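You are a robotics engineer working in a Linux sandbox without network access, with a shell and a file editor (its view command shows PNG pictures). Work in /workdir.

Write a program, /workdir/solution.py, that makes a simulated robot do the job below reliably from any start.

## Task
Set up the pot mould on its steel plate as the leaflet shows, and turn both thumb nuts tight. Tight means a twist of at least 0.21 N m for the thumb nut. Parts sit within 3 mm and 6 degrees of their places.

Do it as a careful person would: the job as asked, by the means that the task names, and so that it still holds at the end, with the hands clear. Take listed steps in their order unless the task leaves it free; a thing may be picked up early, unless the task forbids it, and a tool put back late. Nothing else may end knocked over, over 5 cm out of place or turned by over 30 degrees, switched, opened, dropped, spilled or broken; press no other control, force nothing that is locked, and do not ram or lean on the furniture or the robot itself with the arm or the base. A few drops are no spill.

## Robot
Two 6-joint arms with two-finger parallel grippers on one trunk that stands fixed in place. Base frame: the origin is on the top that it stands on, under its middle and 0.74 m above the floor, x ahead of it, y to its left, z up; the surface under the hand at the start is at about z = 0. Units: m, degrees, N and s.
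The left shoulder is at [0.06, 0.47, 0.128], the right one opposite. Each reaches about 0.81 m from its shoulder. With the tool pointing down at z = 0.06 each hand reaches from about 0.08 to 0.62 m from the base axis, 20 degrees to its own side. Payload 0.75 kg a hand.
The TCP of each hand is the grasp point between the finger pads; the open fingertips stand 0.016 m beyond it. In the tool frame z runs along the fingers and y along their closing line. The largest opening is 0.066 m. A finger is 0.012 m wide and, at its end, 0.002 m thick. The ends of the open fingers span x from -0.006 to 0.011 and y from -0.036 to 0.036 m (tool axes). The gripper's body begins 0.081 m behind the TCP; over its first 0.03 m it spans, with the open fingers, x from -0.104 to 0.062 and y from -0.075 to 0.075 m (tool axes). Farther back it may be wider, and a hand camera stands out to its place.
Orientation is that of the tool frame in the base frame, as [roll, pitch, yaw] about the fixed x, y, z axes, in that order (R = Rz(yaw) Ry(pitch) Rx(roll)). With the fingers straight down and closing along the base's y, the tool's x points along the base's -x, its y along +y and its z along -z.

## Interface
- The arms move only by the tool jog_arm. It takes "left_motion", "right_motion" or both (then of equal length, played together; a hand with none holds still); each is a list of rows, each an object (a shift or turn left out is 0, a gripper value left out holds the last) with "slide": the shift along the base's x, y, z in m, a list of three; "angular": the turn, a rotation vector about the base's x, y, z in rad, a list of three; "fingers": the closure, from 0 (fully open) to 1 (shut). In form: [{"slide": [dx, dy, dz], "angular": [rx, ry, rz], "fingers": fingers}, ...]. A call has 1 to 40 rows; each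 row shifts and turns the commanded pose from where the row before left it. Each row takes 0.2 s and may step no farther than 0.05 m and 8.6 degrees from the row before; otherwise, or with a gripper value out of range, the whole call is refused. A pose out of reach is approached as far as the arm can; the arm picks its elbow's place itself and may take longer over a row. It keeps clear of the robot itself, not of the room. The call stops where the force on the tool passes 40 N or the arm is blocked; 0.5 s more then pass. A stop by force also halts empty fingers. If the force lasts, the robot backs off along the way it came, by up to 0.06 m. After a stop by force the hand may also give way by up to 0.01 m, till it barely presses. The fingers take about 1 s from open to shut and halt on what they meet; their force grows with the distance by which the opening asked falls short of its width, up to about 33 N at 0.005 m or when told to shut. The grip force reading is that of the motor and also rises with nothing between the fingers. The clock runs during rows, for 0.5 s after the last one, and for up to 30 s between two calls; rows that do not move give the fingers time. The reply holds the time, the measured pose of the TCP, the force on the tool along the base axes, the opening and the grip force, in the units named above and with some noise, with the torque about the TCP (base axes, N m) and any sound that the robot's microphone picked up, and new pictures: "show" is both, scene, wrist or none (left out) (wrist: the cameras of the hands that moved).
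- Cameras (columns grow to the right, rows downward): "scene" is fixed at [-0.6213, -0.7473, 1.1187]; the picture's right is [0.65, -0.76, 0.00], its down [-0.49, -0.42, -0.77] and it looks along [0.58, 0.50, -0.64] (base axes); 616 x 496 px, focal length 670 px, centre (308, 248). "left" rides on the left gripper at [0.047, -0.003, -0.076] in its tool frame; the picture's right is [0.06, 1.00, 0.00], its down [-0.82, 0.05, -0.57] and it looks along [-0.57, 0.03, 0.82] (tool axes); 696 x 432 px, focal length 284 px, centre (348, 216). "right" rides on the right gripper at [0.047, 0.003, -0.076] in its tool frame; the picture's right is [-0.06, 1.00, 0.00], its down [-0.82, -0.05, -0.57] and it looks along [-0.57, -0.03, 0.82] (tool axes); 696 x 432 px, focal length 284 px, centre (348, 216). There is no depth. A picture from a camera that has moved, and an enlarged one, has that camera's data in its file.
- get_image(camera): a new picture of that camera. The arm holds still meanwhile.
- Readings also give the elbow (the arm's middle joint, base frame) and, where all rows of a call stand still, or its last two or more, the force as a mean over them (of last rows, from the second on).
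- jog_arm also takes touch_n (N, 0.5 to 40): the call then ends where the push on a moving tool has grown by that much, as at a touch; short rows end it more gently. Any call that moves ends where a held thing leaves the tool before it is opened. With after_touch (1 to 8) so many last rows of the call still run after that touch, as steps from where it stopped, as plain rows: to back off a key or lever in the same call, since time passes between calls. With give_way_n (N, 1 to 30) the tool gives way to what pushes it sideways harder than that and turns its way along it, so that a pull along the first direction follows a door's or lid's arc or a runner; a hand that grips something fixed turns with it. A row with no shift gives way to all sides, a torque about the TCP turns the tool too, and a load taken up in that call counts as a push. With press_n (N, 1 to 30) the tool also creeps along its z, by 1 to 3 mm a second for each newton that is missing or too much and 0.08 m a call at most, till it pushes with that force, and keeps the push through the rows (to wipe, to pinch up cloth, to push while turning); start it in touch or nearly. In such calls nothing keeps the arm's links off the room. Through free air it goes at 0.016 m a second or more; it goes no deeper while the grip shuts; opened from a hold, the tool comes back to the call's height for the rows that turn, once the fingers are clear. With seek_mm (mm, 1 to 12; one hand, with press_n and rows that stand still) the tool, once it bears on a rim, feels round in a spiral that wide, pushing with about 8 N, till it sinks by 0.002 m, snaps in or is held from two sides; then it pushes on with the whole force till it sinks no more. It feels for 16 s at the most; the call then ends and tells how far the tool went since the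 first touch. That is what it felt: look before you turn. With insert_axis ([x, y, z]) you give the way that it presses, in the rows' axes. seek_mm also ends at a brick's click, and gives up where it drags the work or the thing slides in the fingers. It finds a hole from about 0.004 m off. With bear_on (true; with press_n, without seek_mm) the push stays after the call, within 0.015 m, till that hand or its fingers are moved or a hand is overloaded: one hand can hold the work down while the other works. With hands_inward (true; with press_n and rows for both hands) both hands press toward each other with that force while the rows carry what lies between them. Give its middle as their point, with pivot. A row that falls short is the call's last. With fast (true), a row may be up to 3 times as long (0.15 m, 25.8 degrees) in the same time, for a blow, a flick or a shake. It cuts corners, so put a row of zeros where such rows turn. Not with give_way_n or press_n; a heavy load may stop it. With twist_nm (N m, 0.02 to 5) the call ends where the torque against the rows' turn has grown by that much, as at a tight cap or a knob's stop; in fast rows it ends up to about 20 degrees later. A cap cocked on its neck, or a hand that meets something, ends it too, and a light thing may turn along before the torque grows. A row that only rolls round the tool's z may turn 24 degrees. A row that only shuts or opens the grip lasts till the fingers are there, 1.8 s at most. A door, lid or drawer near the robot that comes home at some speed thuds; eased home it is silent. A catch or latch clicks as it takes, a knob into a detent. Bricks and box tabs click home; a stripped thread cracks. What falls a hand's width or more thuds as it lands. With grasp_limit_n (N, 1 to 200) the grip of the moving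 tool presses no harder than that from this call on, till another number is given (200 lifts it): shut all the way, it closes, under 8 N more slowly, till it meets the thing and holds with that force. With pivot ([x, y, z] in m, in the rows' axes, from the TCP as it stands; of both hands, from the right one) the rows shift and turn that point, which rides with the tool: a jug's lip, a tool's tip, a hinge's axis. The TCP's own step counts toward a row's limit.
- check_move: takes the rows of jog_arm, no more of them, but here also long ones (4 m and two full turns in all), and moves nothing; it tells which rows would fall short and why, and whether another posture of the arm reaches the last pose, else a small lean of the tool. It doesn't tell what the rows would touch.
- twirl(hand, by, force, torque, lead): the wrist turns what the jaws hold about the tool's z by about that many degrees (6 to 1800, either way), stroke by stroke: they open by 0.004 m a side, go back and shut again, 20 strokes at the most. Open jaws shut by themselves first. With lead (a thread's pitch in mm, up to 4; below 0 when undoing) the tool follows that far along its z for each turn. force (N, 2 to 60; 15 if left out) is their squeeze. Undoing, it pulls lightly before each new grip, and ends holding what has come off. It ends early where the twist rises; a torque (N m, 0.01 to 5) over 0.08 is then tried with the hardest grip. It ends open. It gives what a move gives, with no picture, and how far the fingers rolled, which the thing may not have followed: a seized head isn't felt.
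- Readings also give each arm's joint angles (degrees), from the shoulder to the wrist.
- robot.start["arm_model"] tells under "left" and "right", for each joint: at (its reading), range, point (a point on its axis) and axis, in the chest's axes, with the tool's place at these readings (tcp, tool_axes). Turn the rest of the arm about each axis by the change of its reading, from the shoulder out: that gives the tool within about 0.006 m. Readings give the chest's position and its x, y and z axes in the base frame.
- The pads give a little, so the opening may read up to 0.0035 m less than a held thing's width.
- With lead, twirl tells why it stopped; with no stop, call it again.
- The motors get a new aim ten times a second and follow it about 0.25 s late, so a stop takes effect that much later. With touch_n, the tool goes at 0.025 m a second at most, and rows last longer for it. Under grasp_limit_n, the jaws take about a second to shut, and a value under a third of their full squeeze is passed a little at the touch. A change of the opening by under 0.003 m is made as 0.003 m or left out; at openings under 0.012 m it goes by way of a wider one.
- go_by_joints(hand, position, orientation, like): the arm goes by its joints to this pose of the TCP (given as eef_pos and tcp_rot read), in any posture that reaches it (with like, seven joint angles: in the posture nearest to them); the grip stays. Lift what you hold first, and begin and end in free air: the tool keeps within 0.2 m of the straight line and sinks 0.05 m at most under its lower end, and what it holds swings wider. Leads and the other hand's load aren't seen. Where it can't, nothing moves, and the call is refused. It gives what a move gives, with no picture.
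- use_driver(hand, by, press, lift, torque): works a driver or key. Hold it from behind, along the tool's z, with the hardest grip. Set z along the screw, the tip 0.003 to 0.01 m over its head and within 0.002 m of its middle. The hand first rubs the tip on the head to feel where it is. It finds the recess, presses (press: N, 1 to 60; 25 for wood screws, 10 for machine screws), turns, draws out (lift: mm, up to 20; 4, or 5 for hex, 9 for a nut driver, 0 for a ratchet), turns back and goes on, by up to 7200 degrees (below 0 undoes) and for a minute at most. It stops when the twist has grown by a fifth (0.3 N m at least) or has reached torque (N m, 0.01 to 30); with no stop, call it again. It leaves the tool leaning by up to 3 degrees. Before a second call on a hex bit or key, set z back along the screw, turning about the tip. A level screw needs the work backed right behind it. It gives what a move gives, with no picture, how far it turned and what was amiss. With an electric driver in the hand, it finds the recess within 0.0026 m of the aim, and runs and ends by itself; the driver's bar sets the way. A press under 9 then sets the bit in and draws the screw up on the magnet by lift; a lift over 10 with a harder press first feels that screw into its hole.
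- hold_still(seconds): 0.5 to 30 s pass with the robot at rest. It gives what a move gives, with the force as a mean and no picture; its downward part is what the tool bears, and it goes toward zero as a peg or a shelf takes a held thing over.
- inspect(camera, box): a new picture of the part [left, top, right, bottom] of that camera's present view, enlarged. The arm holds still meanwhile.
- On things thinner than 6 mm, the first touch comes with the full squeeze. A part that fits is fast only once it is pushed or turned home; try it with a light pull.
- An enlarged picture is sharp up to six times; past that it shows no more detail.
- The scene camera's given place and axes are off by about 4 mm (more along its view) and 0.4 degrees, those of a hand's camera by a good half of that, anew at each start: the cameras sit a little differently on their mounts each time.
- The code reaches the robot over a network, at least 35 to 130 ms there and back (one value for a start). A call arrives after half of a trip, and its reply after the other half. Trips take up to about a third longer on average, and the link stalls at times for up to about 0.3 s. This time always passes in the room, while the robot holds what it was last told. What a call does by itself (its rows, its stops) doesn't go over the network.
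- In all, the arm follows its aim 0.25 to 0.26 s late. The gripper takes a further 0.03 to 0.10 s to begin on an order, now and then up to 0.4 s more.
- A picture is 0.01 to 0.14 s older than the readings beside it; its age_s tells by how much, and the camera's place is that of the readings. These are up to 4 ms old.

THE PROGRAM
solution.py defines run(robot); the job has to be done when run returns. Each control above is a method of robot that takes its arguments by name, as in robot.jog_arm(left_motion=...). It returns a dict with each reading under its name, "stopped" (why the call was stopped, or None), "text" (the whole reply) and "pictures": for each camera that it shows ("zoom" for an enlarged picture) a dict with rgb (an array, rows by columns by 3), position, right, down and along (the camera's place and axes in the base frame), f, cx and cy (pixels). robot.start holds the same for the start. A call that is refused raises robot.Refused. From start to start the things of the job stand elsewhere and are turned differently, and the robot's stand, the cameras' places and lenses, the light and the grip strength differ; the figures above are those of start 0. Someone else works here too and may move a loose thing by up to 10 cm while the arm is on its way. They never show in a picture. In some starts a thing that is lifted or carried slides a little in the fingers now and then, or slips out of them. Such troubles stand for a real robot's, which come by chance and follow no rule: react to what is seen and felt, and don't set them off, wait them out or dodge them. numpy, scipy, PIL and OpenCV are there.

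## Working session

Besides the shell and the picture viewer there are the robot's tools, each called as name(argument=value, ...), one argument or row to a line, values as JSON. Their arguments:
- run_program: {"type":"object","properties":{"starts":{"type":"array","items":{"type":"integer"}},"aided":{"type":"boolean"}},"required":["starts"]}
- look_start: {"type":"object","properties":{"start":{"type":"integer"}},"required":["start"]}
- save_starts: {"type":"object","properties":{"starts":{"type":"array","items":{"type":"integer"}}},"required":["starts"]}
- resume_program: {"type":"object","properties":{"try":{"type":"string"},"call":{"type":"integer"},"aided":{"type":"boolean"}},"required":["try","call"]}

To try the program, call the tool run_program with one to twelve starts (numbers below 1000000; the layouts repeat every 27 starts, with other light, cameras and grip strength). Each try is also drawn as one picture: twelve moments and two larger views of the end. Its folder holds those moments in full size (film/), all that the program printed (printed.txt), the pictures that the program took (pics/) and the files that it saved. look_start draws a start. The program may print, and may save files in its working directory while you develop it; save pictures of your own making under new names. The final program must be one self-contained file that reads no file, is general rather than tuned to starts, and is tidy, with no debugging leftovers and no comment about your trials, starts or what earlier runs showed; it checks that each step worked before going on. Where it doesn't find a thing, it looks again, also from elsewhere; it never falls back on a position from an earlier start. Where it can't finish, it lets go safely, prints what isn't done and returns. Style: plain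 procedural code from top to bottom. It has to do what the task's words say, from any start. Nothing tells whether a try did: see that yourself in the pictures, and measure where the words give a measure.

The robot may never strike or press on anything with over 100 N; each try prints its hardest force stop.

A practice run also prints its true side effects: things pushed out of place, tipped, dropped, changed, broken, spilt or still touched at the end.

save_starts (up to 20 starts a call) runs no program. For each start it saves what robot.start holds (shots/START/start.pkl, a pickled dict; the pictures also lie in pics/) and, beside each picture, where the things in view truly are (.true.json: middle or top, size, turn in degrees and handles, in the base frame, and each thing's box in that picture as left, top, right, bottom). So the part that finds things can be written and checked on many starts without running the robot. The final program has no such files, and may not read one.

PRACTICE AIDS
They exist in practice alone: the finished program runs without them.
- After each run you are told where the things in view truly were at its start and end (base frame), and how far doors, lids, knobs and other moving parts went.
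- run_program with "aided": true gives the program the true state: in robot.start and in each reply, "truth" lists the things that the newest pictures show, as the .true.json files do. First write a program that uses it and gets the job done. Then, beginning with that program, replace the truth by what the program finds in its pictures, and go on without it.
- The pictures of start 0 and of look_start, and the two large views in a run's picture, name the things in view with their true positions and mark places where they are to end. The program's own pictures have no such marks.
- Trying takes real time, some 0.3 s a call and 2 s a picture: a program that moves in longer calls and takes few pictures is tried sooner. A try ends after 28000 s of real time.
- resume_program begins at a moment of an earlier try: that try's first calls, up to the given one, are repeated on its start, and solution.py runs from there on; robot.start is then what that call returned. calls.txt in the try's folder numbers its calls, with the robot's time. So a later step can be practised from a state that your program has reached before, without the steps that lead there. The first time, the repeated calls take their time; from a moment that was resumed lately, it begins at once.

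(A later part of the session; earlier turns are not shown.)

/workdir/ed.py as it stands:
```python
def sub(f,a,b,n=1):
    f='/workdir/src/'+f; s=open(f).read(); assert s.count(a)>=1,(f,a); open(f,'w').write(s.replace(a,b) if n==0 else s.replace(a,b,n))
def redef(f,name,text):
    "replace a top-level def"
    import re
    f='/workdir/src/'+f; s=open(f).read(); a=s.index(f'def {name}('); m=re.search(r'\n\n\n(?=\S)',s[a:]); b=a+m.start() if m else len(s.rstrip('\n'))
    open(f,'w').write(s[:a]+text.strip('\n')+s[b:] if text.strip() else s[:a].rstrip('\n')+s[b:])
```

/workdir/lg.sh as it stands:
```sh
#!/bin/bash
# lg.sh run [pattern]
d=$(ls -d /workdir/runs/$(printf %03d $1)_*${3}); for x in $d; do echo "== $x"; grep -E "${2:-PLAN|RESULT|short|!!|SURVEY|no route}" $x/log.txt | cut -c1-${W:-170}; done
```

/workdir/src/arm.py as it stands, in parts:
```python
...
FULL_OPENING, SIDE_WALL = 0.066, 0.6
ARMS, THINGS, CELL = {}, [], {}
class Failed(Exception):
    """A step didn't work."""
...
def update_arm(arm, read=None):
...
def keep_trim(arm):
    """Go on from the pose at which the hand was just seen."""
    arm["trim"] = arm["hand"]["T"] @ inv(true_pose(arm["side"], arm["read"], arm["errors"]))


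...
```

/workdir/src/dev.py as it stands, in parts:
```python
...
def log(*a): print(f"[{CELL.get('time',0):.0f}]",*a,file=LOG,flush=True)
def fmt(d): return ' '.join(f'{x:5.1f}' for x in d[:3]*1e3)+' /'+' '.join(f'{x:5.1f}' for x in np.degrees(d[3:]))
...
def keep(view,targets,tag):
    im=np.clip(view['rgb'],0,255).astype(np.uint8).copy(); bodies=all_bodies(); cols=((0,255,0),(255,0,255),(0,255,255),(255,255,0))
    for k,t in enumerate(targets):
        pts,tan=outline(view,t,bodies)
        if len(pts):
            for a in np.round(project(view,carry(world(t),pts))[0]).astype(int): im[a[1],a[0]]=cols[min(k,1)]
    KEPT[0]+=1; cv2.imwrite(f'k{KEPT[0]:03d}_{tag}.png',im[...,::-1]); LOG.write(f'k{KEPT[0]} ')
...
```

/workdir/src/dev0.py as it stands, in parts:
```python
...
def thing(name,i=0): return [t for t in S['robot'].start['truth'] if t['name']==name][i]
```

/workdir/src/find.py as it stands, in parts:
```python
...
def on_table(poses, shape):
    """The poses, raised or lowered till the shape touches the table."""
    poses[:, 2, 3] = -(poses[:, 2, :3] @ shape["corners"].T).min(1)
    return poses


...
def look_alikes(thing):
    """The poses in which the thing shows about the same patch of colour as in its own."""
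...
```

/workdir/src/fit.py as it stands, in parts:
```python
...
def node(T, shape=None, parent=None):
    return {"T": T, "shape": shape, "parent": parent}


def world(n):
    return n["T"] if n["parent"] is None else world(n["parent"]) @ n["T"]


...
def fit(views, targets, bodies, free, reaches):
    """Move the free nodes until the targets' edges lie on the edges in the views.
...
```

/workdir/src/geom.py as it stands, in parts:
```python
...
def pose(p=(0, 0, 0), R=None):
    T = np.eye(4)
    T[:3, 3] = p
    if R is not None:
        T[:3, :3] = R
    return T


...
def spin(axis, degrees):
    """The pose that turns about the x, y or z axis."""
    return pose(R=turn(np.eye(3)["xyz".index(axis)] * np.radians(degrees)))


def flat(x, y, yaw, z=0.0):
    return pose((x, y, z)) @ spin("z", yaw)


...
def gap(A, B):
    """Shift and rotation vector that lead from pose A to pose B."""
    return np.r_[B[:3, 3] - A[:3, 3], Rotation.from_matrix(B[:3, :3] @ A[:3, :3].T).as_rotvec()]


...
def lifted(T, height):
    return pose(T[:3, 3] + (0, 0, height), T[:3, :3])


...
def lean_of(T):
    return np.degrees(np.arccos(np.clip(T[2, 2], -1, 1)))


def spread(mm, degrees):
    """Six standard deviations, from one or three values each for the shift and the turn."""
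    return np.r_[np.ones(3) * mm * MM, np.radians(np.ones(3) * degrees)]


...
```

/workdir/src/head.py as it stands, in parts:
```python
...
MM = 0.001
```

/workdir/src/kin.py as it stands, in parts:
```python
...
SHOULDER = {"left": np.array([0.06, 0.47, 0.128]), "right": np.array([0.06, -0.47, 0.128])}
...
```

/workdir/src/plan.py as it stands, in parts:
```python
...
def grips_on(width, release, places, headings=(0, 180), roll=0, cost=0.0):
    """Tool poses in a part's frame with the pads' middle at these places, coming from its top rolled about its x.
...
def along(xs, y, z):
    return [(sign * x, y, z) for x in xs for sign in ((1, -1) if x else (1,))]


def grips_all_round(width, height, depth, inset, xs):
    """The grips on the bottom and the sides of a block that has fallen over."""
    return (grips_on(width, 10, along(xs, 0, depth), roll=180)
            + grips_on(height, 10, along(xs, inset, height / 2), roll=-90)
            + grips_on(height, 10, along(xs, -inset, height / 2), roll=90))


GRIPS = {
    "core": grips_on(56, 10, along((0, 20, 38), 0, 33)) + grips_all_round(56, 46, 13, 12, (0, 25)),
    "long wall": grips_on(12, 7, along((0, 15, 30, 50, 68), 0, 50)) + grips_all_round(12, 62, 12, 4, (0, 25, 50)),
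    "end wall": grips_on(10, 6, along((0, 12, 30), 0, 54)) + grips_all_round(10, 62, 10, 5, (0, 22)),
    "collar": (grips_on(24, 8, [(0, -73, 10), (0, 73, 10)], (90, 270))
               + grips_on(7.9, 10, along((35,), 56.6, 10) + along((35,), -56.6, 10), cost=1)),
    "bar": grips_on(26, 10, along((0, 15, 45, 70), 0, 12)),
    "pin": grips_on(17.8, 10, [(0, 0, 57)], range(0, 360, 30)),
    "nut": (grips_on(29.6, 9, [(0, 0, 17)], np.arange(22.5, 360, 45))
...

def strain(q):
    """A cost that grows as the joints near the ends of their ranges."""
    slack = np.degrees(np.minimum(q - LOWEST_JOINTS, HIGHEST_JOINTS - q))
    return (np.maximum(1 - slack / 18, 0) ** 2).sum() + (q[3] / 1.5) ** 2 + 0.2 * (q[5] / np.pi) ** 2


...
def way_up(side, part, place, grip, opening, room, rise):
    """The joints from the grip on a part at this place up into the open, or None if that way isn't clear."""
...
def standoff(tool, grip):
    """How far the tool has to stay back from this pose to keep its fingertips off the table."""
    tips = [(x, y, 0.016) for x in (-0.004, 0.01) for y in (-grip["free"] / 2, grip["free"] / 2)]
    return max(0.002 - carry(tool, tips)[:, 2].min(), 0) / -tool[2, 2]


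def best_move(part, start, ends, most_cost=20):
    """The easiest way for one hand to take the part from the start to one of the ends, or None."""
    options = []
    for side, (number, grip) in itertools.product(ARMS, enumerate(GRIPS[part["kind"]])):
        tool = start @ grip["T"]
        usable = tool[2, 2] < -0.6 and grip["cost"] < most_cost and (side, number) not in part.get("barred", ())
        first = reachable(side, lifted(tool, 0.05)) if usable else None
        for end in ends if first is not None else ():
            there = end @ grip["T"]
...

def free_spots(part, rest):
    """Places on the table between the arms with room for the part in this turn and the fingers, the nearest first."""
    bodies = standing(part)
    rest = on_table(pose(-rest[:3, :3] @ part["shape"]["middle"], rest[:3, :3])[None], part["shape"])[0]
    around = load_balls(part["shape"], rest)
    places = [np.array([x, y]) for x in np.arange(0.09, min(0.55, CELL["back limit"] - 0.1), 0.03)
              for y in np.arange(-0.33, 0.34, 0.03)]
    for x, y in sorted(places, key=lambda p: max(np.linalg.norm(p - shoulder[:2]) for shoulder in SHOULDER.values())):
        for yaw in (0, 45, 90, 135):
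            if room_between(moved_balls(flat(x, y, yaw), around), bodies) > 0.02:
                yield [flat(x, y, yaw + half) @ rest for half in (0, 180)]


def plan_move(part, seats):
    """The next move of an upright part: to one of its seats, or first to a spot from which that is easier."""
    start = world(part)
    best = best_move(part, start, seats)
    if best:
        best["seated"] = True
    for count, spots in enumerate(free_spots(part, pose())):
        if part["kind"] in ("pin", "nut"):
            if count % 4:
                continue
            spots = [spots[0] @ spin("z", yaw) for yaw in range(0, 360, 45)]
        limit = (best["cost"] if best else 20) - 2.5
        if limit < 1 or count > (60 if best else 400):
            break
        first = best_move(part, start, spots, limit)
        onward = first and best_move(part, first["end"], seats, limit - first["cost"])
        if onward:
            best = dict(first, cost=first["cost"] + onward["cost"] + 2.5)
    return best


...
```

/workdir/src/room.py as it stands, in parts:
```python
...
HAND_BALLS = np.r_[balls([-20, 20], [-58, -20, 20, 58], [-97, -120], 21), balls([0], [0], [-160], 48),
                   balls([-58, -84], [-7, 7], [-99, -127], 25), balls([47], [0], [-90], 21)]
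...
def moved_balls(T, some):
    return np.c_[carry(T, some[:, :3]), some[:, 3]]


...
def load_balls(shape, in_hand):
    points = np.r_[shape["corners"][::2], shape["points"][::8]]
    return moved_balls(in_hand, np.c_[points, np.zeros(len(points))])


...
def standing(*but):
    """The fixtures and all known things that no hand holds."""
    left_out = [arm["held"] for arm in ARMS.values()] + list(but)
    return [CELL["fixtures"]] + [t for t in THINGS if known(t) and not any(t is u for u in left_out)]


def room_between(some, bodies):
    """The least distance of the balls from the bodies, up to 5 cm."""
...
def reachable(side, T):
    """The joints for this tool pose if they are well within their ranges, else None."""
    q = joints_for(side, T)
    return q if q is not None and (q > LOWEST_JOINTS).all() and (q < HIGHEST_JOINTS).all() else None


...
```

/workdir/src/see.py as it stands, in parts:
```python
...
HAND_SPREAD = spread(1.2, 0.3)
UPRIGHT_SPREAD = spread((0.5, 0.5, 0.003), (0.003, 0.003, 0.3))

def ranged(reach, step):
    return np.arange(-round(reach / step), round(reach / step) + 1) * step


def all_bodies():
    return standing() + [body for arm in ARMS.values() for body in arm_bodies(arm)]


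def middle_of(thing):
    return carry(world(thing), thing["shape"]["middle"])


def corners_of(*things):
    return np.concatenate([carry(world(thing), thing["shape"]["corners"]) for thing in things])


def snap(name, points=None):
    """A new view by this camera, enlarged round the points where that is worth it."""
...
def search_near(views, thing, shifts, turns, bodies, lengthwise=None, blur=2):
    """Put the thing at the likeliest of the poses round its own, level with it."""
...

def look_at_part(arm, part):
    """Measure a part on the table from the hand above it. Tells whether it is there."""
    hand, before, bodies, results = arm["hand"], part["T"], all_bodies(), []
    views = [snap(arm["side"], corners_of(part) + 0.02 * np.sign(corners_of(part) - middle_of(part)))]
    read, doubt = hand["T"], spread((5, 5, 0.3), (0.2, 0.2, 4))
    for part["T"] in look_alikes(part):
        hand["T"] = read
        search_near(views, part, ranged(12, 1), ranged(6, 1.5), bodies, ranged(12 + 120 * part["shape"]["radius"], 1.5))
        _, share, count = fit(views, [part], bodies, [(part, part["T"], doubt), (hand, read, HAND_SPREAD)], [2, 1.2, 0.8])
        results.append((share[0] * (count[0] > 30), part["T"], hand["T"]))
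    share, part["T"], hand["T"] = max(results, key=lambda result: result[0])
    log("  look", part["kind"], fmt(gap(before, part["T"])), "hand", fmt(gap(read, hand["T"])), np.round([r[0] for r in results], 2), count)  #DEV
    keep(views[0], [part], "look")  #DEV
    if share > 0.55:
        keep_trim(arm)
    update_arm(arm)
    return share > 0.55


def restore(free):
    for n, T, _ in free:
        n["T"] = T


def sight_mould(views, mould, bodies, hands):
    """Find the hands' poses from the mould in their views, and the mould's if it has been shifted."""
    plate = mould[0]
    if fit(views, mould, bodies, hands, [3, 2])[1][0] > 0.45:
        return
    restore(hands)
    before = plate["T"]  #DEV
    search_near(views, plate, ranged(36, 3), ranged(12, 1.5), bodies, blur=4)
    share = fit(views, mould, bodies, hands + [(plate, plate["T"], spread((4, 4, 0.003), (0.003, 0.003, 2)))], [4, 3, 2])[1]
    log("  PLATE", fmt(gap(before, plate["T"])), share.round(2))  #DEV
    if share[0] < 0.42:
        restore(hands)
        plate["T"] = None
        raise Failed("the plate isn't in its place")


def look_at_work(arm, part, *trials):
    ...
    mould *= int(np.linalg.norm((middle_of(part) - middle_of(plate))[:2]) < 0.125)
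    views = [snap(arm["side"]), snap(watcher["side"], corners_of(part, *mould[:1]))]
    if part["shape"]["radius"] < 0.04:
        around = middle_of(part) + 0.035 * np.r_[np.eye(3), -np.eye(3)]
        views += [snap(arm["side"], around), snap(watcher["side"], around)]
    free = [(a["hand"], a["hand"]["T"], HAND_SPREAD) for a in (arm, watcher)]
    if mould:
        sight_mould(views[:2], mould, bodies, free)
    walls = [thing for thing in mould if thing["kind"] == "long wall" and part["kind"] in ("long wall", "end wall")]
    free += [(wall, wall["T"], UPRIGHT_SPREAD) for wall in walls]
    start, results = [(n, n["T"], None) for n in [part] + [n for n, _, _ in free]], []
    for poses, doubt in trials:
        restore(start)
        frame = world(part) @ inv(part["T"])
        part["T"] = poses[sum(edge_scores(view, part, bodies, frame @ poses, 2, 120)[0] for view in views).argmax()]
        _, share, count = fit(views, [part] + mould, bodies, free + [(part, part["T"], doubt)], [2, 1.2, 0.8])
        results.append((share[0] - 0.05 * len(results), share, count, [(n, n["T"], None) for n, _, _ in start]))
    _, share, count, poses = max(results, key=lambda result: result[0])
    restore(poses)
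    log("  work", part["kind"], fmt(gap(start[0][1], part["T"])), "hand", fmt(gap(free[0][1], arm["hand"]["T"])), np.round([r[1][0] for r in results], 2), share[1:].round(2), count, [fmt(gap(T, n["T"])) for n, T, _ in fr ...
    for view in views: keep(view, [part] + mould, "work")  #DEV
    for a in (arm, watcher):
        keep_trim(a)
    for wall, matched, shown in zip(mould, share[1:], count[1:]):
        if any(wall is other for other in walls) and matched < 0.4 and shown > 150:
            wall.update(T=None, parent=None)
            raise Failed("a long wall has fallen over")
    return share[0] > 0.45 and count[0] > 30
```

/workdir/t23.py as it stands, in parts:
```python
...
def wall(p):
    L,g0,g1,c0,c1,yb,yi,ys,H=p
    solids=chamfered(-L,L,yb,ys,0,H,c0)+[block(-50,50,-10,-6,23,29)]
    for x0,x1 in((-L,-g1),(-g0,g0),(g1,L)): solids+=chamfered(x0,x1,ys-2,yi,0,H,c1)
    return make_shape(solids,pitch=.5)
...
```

```bash
cd /workdir; python3 - <<'P'
from ed import *
sub('plan.py','''    "collar": (grips_on(24, 8, [(0, -73, 10), (0, 73, 10)], (90, 270))
               + grips_on(7.9, 10, along((35,), 56.6, 10) + along((35,), -56.6, 10), cost=1)),
    "bar": grips_on(26, 10, along((0, 15, 45, 70), 0, 12)),
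''','''    "collar": ([grip for z in (12.5, 16.5, 18, 19) for grip in grips_on(31.9, 8, [(0, -68.65, z), (0, 68.65, z)], cost=z / 10 - 1.2)]
               + grips_on(24, 8, [(0, -73, 10), (0, 73, 10)], (90, 270), cost=6)),
    "bar": grips_on(26, 10, along((0, 15, 45, 70), 0, 12)) + grips_all_round(26, 14, 2, 10, (0, 20, 45)),
''')
sub('plan.py','''

def strain(q):''','''
# These kinds are let go this far over their seats, to slide down by themselves: a hand would tip the long walls.
FALL = {"end wall": 0.025, "collar": 0.0275}


def strain(q):''')
redef('plan.py','best_move','''def failed_grips(part, place):
    """The hands and grips that have failed on the part at about this place."""
    return [grip for grip, T in part["failures"] if np.linalg.norm(gap(T, place) * (1, 1, 1, 0.05, 0.05, 0.05)) < 0.015]


def best_move(part, start, ends, most_cost=20, seated=False):
    """The easiest way for one hand to take the part from the start to one of the ends, or None."""
    options, failed, fall = [], failed_grips(part, start), seated * FALL.get(part["kind"], 0.0)
    for side, (number, grip) in itertools.product(ARMS, enumerate(GRIPS[part["kind"]])):
        tool = start @ grip["T"]
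        usable = tool[2, 2] < -0.55 and grip["cost"] < most_cost and (side, number) not in failed
        first = reachable(side, lifted(tool, 0.05)) if usable else None
        for end in ends if first is not None else ():
            there = end @ grip["T"]
            last = reachable(side, lifted(there, 0.05)) if there[2, 2] < -0.6 and abs(there[2, 1]) < 0.1 else None
            if last is not None and (back := np.ceil(max(standoff(tool, grip), standoff(there, grip)) / MM)) < 8:
                total = grip["cost"] + strain(first) + strain(last) + 0.1 * abs(first[5] - last[5]) + (back / 6) ** 2
                options.append((total + 3 * abs(tool[2, 1]), side, number, back, end))
    options.sort(key=lambda option: option[0])
    best = {"cost": most_cost}
    for spare, room, extra in ((0.016, 0.005, 0), (0.008, 0.002, 1.0)):
        ways = part["ways"].setdefault((start.tobytes(), spare), {})
        for cost, side, number, back, end in options[:400]:
            if cost + extra >= best["cost"]:
                break
            grip = GRIPS[part["kind"]][number]
            T, opening = grip["T"] @ pose((0, 0, -back * MM)), min(grip["width"] + spare, FULL_OPENING)
            if (side, number, back) not in ways:
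                clear = room_between(moved_balls(T, HAND_BALLS), [node(pose(), part["shape"])]) > 0.004
                ways[side, number, back] = clear and way_up(side, part, start, T, opening, room, 0.06)
            down = ways[side, number, back] and way_up(side, part, lifted(end, fall), T, grip["free"], 0.0008, 0.048)
            if down:
                best = dict(grip, T=T, cost=cost + extra, side=side, number=number, end=end, opening=opening,
                            up=ways[side, number, back], down=down, seated=seated, fall=fall)
    return best if "side" in best else None
''')
redef('plan.py','free_spots','''def free_spots(part, rests):
    """Groups of places on the table with room for the part in these turns and for the fingers, the handiest first."""
    bodies = standing(part)
    rests = on_table(np.array([pose(-rest[:3, :3] @ part["shape"]["middle"], rest[:3, :3]) for rest in rests]), part["shape"])
    around, small = load_balls(part["shape"], rests[0]), part["kind"] in ("pin", "nut") and len(rests) == 1
    places = [np.array([x, y]) for x in np.arange(0.09, min(0.55, CELL["back limit"] - 0.1), 0.03)
              for y in np.arange(-0.33, 0.34, 0.03)]
    for x, y in sorted(places, key=lambda p: max(np.linalg.norm(p - shoulder[:2]) for shoulder in SHOULDER.values())):
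        for yaw in (0,) if small else (0, 45, 90, 135):
            if room_between(moved_balls(flat(x, y, yaw), around), bodies) > 0.02:
                yield [flat(x, y, yaw + more) @ rest for more in range(0, 360, 45 if small else 180) for rest in rests]
''')
redef('plan.py','plan_move','''def by_way_of(part, rests, ends, seated=False, best=None):
    """The move to a free spot, in one of these turns, that makes the way to the ends easiest, unless best is easier."""
    for count, spots in enumerate(itertools.islice(free_spots(part, rests), 400)):
        limit = (best["cost"] if best else 24) - 2.5
        if limit < 1 or (best and count * len(spots) > 120):
            break
        first = best_move(part, world(part), spots, limit)
        onward = first and (best_move(part, first["end"], ends, limit - first["cost"], seated) if ends else {"cost": 0})
        if onward:
            best = dict(first, cost=first["cost"] + onward["cost"] + 2.5)
    return best


def plan_move(part, seats):
    """The next move of a part: to one of the seats, or to a spot from which that is easier. Without seats, to any spot.

    A part that lies on its side or its top is first stood on end, and if need be first moved into the open."""
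    part["ways"] = {}
    best = by_way_of(part, [pose()], seats, True, best_move(part, world(part), seats, seated=True))
    on_end = ([spin("x", 90) @ spin("z", flat_side) for flat_side in np.arange(22.5, 360, 45)] if part["kind"] == "nut"
              else [spin("y", 90), spin("y", -90)])
    lying = max((spin("x", angle) for angle in (90, 180, 270)), key=lambda rest: rest[2] @ world(part)[2])
    for rests, onward in ((on_end, [pose()]), ([lying], on_end)):
        if not best and lean_of(world(part)) > 45:
            ends = [spot for spots in itertools.islice(free_spots(part, onward), 0, 24, 3) for spot in spots]
            best = by_way_of(part, rests, ends)
    return best
''')
P
```

```text
(no output)
```

```bash
cd /workdir; python3 - <<'P'
from ed import *
sub('see.py','''

def ranged(reach, step):''','''# The share of its outline that each kind has to show at a close look.
GOOD_MATCH = {"core": 0.8, "long wall": 0.58, "end wall": 0.53, "collar": 0.72, "bar": 0.82, "pin": 0.65, "nut": 0.72}


def ranged(reach, step):''')
redef('see.py','look_at_part','''def resting_spread(T):
    """Six standard deviations, in its own axes, for a thing that rests in about this pose."""
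    upward = T[2, :3] ** 2
    return spread(np.sqrt(25 - 24.9 * upward), np.sqrt(0.04 + 16 * upward))


def look_at_part(arm, part):
    """Measure a loose part from the hand above it. Tells whether it is there.

    A long part is also tried farther along its own line. A later guess counts only if it fits clearly better."""
    hand, before, bodies, radius = arm["hand"], part["T"], all_bodies(), part["shape"]["radius"]
    views = [snap(arm["side"], corners_of(part) + 0.02 * np.sign(corners_of(part) - middle_of(part)))]
    shifts = (0, -0.04, 0.04, -0.08, 0.08) if radius > 0.05 and lean_of(before) < 2 else (0,)
    read, best = hand["T"], None
    for shift, guess in itertools.product(shifts, look_alikes(part) if lean_of(before) < 2 else [before]):
        hand["T"], part["T"] = read, guess @ pose((shift, 0, 0))
        search_near(views, part, ranged(12, 1), ranged(6, 1.5), bodies, ranged(12 + 120 * radius, 1.5))
        free = [(part, part["T"], resting_spread(part["T"])), (hand, read, HAND_SPREAD)]
        _, (share,), (count,) = fit(views, [part], bodies, free, [2, 1.2, 0.8])
        log("    guess", shift, fmt(gap(before, part["T"])), round(share, 2), count)  #DEV
        if best is None or (share > best[0] + 0.04 and share * count > 0.8 * best[0] * best[1]):
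            best = share, count, part["T"], hand["T"]
    share, count, part["T"], hand["T"] = best
    log("  look", part["kind"], fmt(gap(before, part["T"])), "hand", fmt(gap(read, hand["T"])), round(share, 2), count)  #DEV
    keep(views[0], [part], "look")  #DEV
    doubts = len(failed_grips(part, before)) + part["fell"]
    seen = count > 30 and share > max(GOOD_MATCH[part["kind"]] - 0.08 * doubts, 0.5)
    if seen:
        keep_trim(arm)
    update_arm(arm)
    return seen
''')
redef('see.py','sight_mould','''def poses_of(nodes):
    return [(n, n["T"], None) for n in nodes]


def mould_match(result):
    """The matched share of the plate, or that of the parts on it if it is greater."""
    _, share, count = result
    return max(share[0], share[1:] @ count[1:] / (count[1:].sum() + 50))


def sight_mould(views, mould, bodies, hands):
    """Find the hands' poses from the mould in their views, and the mould's if it has been shifted."""
    plate = mould[0]
    match = mould_match(fit(views, mould, bodies, hands, [3, 2]))
    if match > 0.48:
        return
    unshifted = poses_of([plate] + [hand for hand, _, _ in hands])
    restore(hands)
    search_near(views, plate, ranged(36, 3), ranged(12, 1.5), bodies, blur=4)
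    free = hands + [(plate, plate["T"], spread((4, 4, 0.003), (0.003, 0.003, 2)))]
    shifted = mould_match(fit(views, mould, bodies, free, [4, 3, 2]))
    log("  PLATE", fmt(gap(unshifted[0][1], plate["T"])), round(match, 2), round(shifted, 2))  #DEV
    if shifted < max(match + 0.05, 0.42):
        restore(unshifted)
        if match < 0.35:
            restore(hands)
            plate["doubted"] = True
            raise Failed("the plate isn't in its place")
''')
sub('see.py','''    walls = [thing for thing in mould if thing["kind"] == "long wall" and part["kind"] in ("long wall", "end wall")]
    free += [(wall, wall["T"], UPRIGHT_SPREAD) for wall in walls]
    start, results = [(n, n["T"], None) for n in [part] + [n for n, _, _ in free]], []
''','''    walls = [thing for thing in mould if thing["kind"] == "long wall" and not thing["doubted"]]
    free += [(wall, wall["T"], UPRIGHT_SPREAD) for wall in walls if "wall" in part["kind"]]
    start, results = poses_of([part] + [n for n, _, _ in free]), []
''')
sub('see.py','''share, count, [(n, n["T"], None) for n, _, _ in start]))''','''share, count, poses_of(n for n, _, _ in start)))''')
sub('see.py','''        if any(wall is other for other in walls) and matched < 0.4 and shown > 150:
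            wall.update(T=None, parent=None)
            raise Failed("a long wall has fallen over")''','''        free_standing = part["kind"] in ("long wall", "end wall", "collar") and any(wall is other for other in walls)
        if free_standing and shown > 150 and matched < (0.32 if arm["held"] else 0.4):
            wall["doubted"] = wall["fell"] = True
            raise Failed("a long wall has fallen over")''')
P
W=230 ./lg.sh 31 "work collar" | awk '{print}' | cut -c 100-230 | head -50
```

```text
[0.67 0.7 ] [0.92 0.98 0.58 0.74 0.75 0.63] [962. 710.  92.  45.  66. 679. 677.] []
[0.73 0.73] [0.92 0.98 0.38 0.66 0.64 0.67] [1010.  700.  147.  117.   95.  263.  456.] []
[0.81 0.81] [0.9  0.93 0.52 0.7  0.74 0.64] [899. 721. 148. 184. 111. 391. 512.] []
[0.52 0.87] [0.86 0.91 0.52 0.67 0.81 0.59] [416. 718. 154. 184. 115. 723. 516.] []
[0.9 0.9] [0.84 0.92 0.49 0.72 0.6  0.61] [621. 663. 193. 186. 116. 699. 579.] []

[0.14 0.78] [0.93 0.84 0.55 0.67 0.78 0.68] [1154.  374.  229.  181.  186.  926.  211.] []
[0.47 0.86] [0.71 0.57 0.71 0.52 0.73 0.13] [1047.  382.  297.  280.  221.  900.  419.] []
[0.31 0.84] [0.65 0.53 0.64 0.45 0.53 0.17] [1068.  389.  256.  281.  221.  788.  418.] []
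[0.3  0.85] [0.53 0.36 0.64 0.47 0.56 0.29] [1097.  410.  289.  314.  240.  820.  417.] []
[0.26 0.74] [0.53 0.27 0.42 0.42 0.61 0.26] [1083.  481.  286.  300.  251.  681.  418.] []
[0.77 0.78] [0.76 0.71 0.65 0.55 0.73 0.19] [1108.  475.  291.  290.  249.  651.  416.] []
[0.83 0.83] [0.85 0.85 0.58 0.43 0.35 0.06] [1211.  472.  317.  168.  237.  318.  330.] []
[0.23 0.79] [0.8  0.86 0.33 0.28 0.39 0.07] [1004.  502.  317.  337.  253.  546.  436.] []
[0.24 0.84] [0.86 0.83 0.73 0.52 0.68 0.2 ] [1000.  522.  236.  304.  241.  374.  759.] []
[0.26 0.86] [0.72 0.53 0.64 0.48 0.54 0.23] [998. 508. 218. 277. 208. 422. 718.] []
[0.36 0.76] [0.89 0.9  0.18 0.16 0.37 0.26] [1193.  455.  175.  183.  184.  416.  512.] []
[0.36 0.82] [0.86 0.83 0.16 0.17 0.28 0.22] [1083.  428.  174.  222.  180.  448.  621.] []
[0.32 0.8 ] [0.86 0.8  0.1  0.23 0.32 0.27] [1060.  402.  165.  166.  172.  399.  575.] []
[0.77 0.77] [0.86 0.77 0.15 0.21 0.3  0.26] [1077.  403.  165.  161.  174.  400.  552.] []
[0.79 0.79] [0.83 0.74 0.12 0.22 0.31 0.27] [1087.  404.  161.  161.  170.  398.  545.] []
[0.79 0.79] [0.86 0.75 0.14 0.22 0.32 0.28] [1093.  400.  161.  160.  170.  393.  546.] []
[0.76 0.79] [0.78 0.3  0.2  0.13 0.33 0.28] [1143.  397.  128.  183.  158.  404.  540.] []
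[0.78 0.79] [0.88 0.85 0.24 0.07 0.23 0.21] [1222.  403.  123.  115.  141.  402.  336.] []
[0.78 0.78] [0.87 0.88 0.24 0.09 0.25 0.23] [1217.  412.  122.  116.  145.  402.  339.] []
[0.78 0.78] [0.86 0.85 0.28 0.11 0.26 0.21] [1220.  416.  124.  116.  144.  409.  344.] []
[0.78 0.78] [0.86 0.87 0.27 0.11 0.25 0.22] [1222.  417.  123.  113.  142.  404.  340.] []
[0.77 0.77] [0.84 0.83 0.25 0.1  0.26 0.23] [1240.  421.  124.  110.  139.  407.  356.] []
[0.79 0.78] [0.81 0.8  0.25 0.1  0.22 0.17] [1241.  418.  123.  111.  142.  409.  358.] []
[0.79 0.79] [0.83 0.76 0.23 0.16 0.23 0.24] [1242.  418.  122.  112.  144.  410.  362.] []
[0.79 0.79] [0.83 0.79 0.22 0.09 0.21 0.23] [1244.  419.  122.  112.  141.  412.  362.] []
[0.79 0.79] [0.84 0.7  0.2  0.08 0.21 0.23] [1245.  417.  122.  111.  142.  412.  365.] []
[0.8 0.8] [0.85 0.8  0.2  0.06 0.2  0.17] [1241.  413.  122.  110.  143.  412.  352.] []
[0.78 0.78] [0.82 0.79 0.19 0.1  0.23 0.18] [1230.  406.  122.  107.  141.  410.  337.] []
[0.76 0.75] [0.86 0.87 0.12 0.1  0.21 0.18] [1161.  402.  121.  104.  139.  407.  296.] []
[0.48 0.81] [0.79 0.84 0.23 0.12 0.28 0.08] [1167.  390.  121.  114.  127.  425.  244.] []
[0.79 0.79] [0.79 0.87 0.22 0.13 0.29 0.08] [1168.  390.  122.  116.  127.  424.  248.] []
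[0.8 0.8] [0.84 0.81 0.22 0.16 0.23 0.16] [1168.  397.  122.  122.  128.  419.  253.] []
[0.78 0.78] [0.82 0.84 0.22 0.18 0.24 0.17] [1168.  389.  122.  123.  127.  422.  250.] []
[0.77 0.77] [0.82 0.82 0.21 0.16 0.23 0.17] [1167.  396.  122.  125.  127.  418.  255.] []
[0.76 0.76] [0.84 0.8  0.23 0.16 0.25 0.19] [1167.  393.  123.  124.  128.  415.  248.] []
[0.76 0.76] [0.84 0.8  0.24 0.12 0.24 0.18] [1169.  397.  123.  128.  128.  414.  251.] []
[0.75 0.75] [0.84 0.73 0.21 0.11 0.25 0.16] [1170.  394.  124.  129.  127.  412.  254.] []
[0.76 0.76] [0.85 0.74 0.21 0.18 0.23 0.18] [1172.  395.  124.  128.  126.  413.  257.] []
[0.76 0.76] [0.86 0.74 0.22 0.19 0.24 0.18] [1168.  391.  125.  130.  126.  412.  258.] []
[0.76 0.75] [0.85 0.7  0.2  0.19 0.21 0.17] [1174.  392.  124.  129.  126.  415.  255.] []
[0.75 0.75] [0.86 0.74 0.21 0.2  0.25 0.18] [1171.  396.  125.  129.  126.  416.  257.] []
[0.75 0.75] [0.86 0.72 0.19 0.17 0.24 0.17] [1171.  390.  124.  129.  127.  414.  256.] []
[0.76 0.75] [0.85 0.71 0.17 0.19 0.23 0.16] [1172.  393.  124.  127.  126.  415.  256.] []
```

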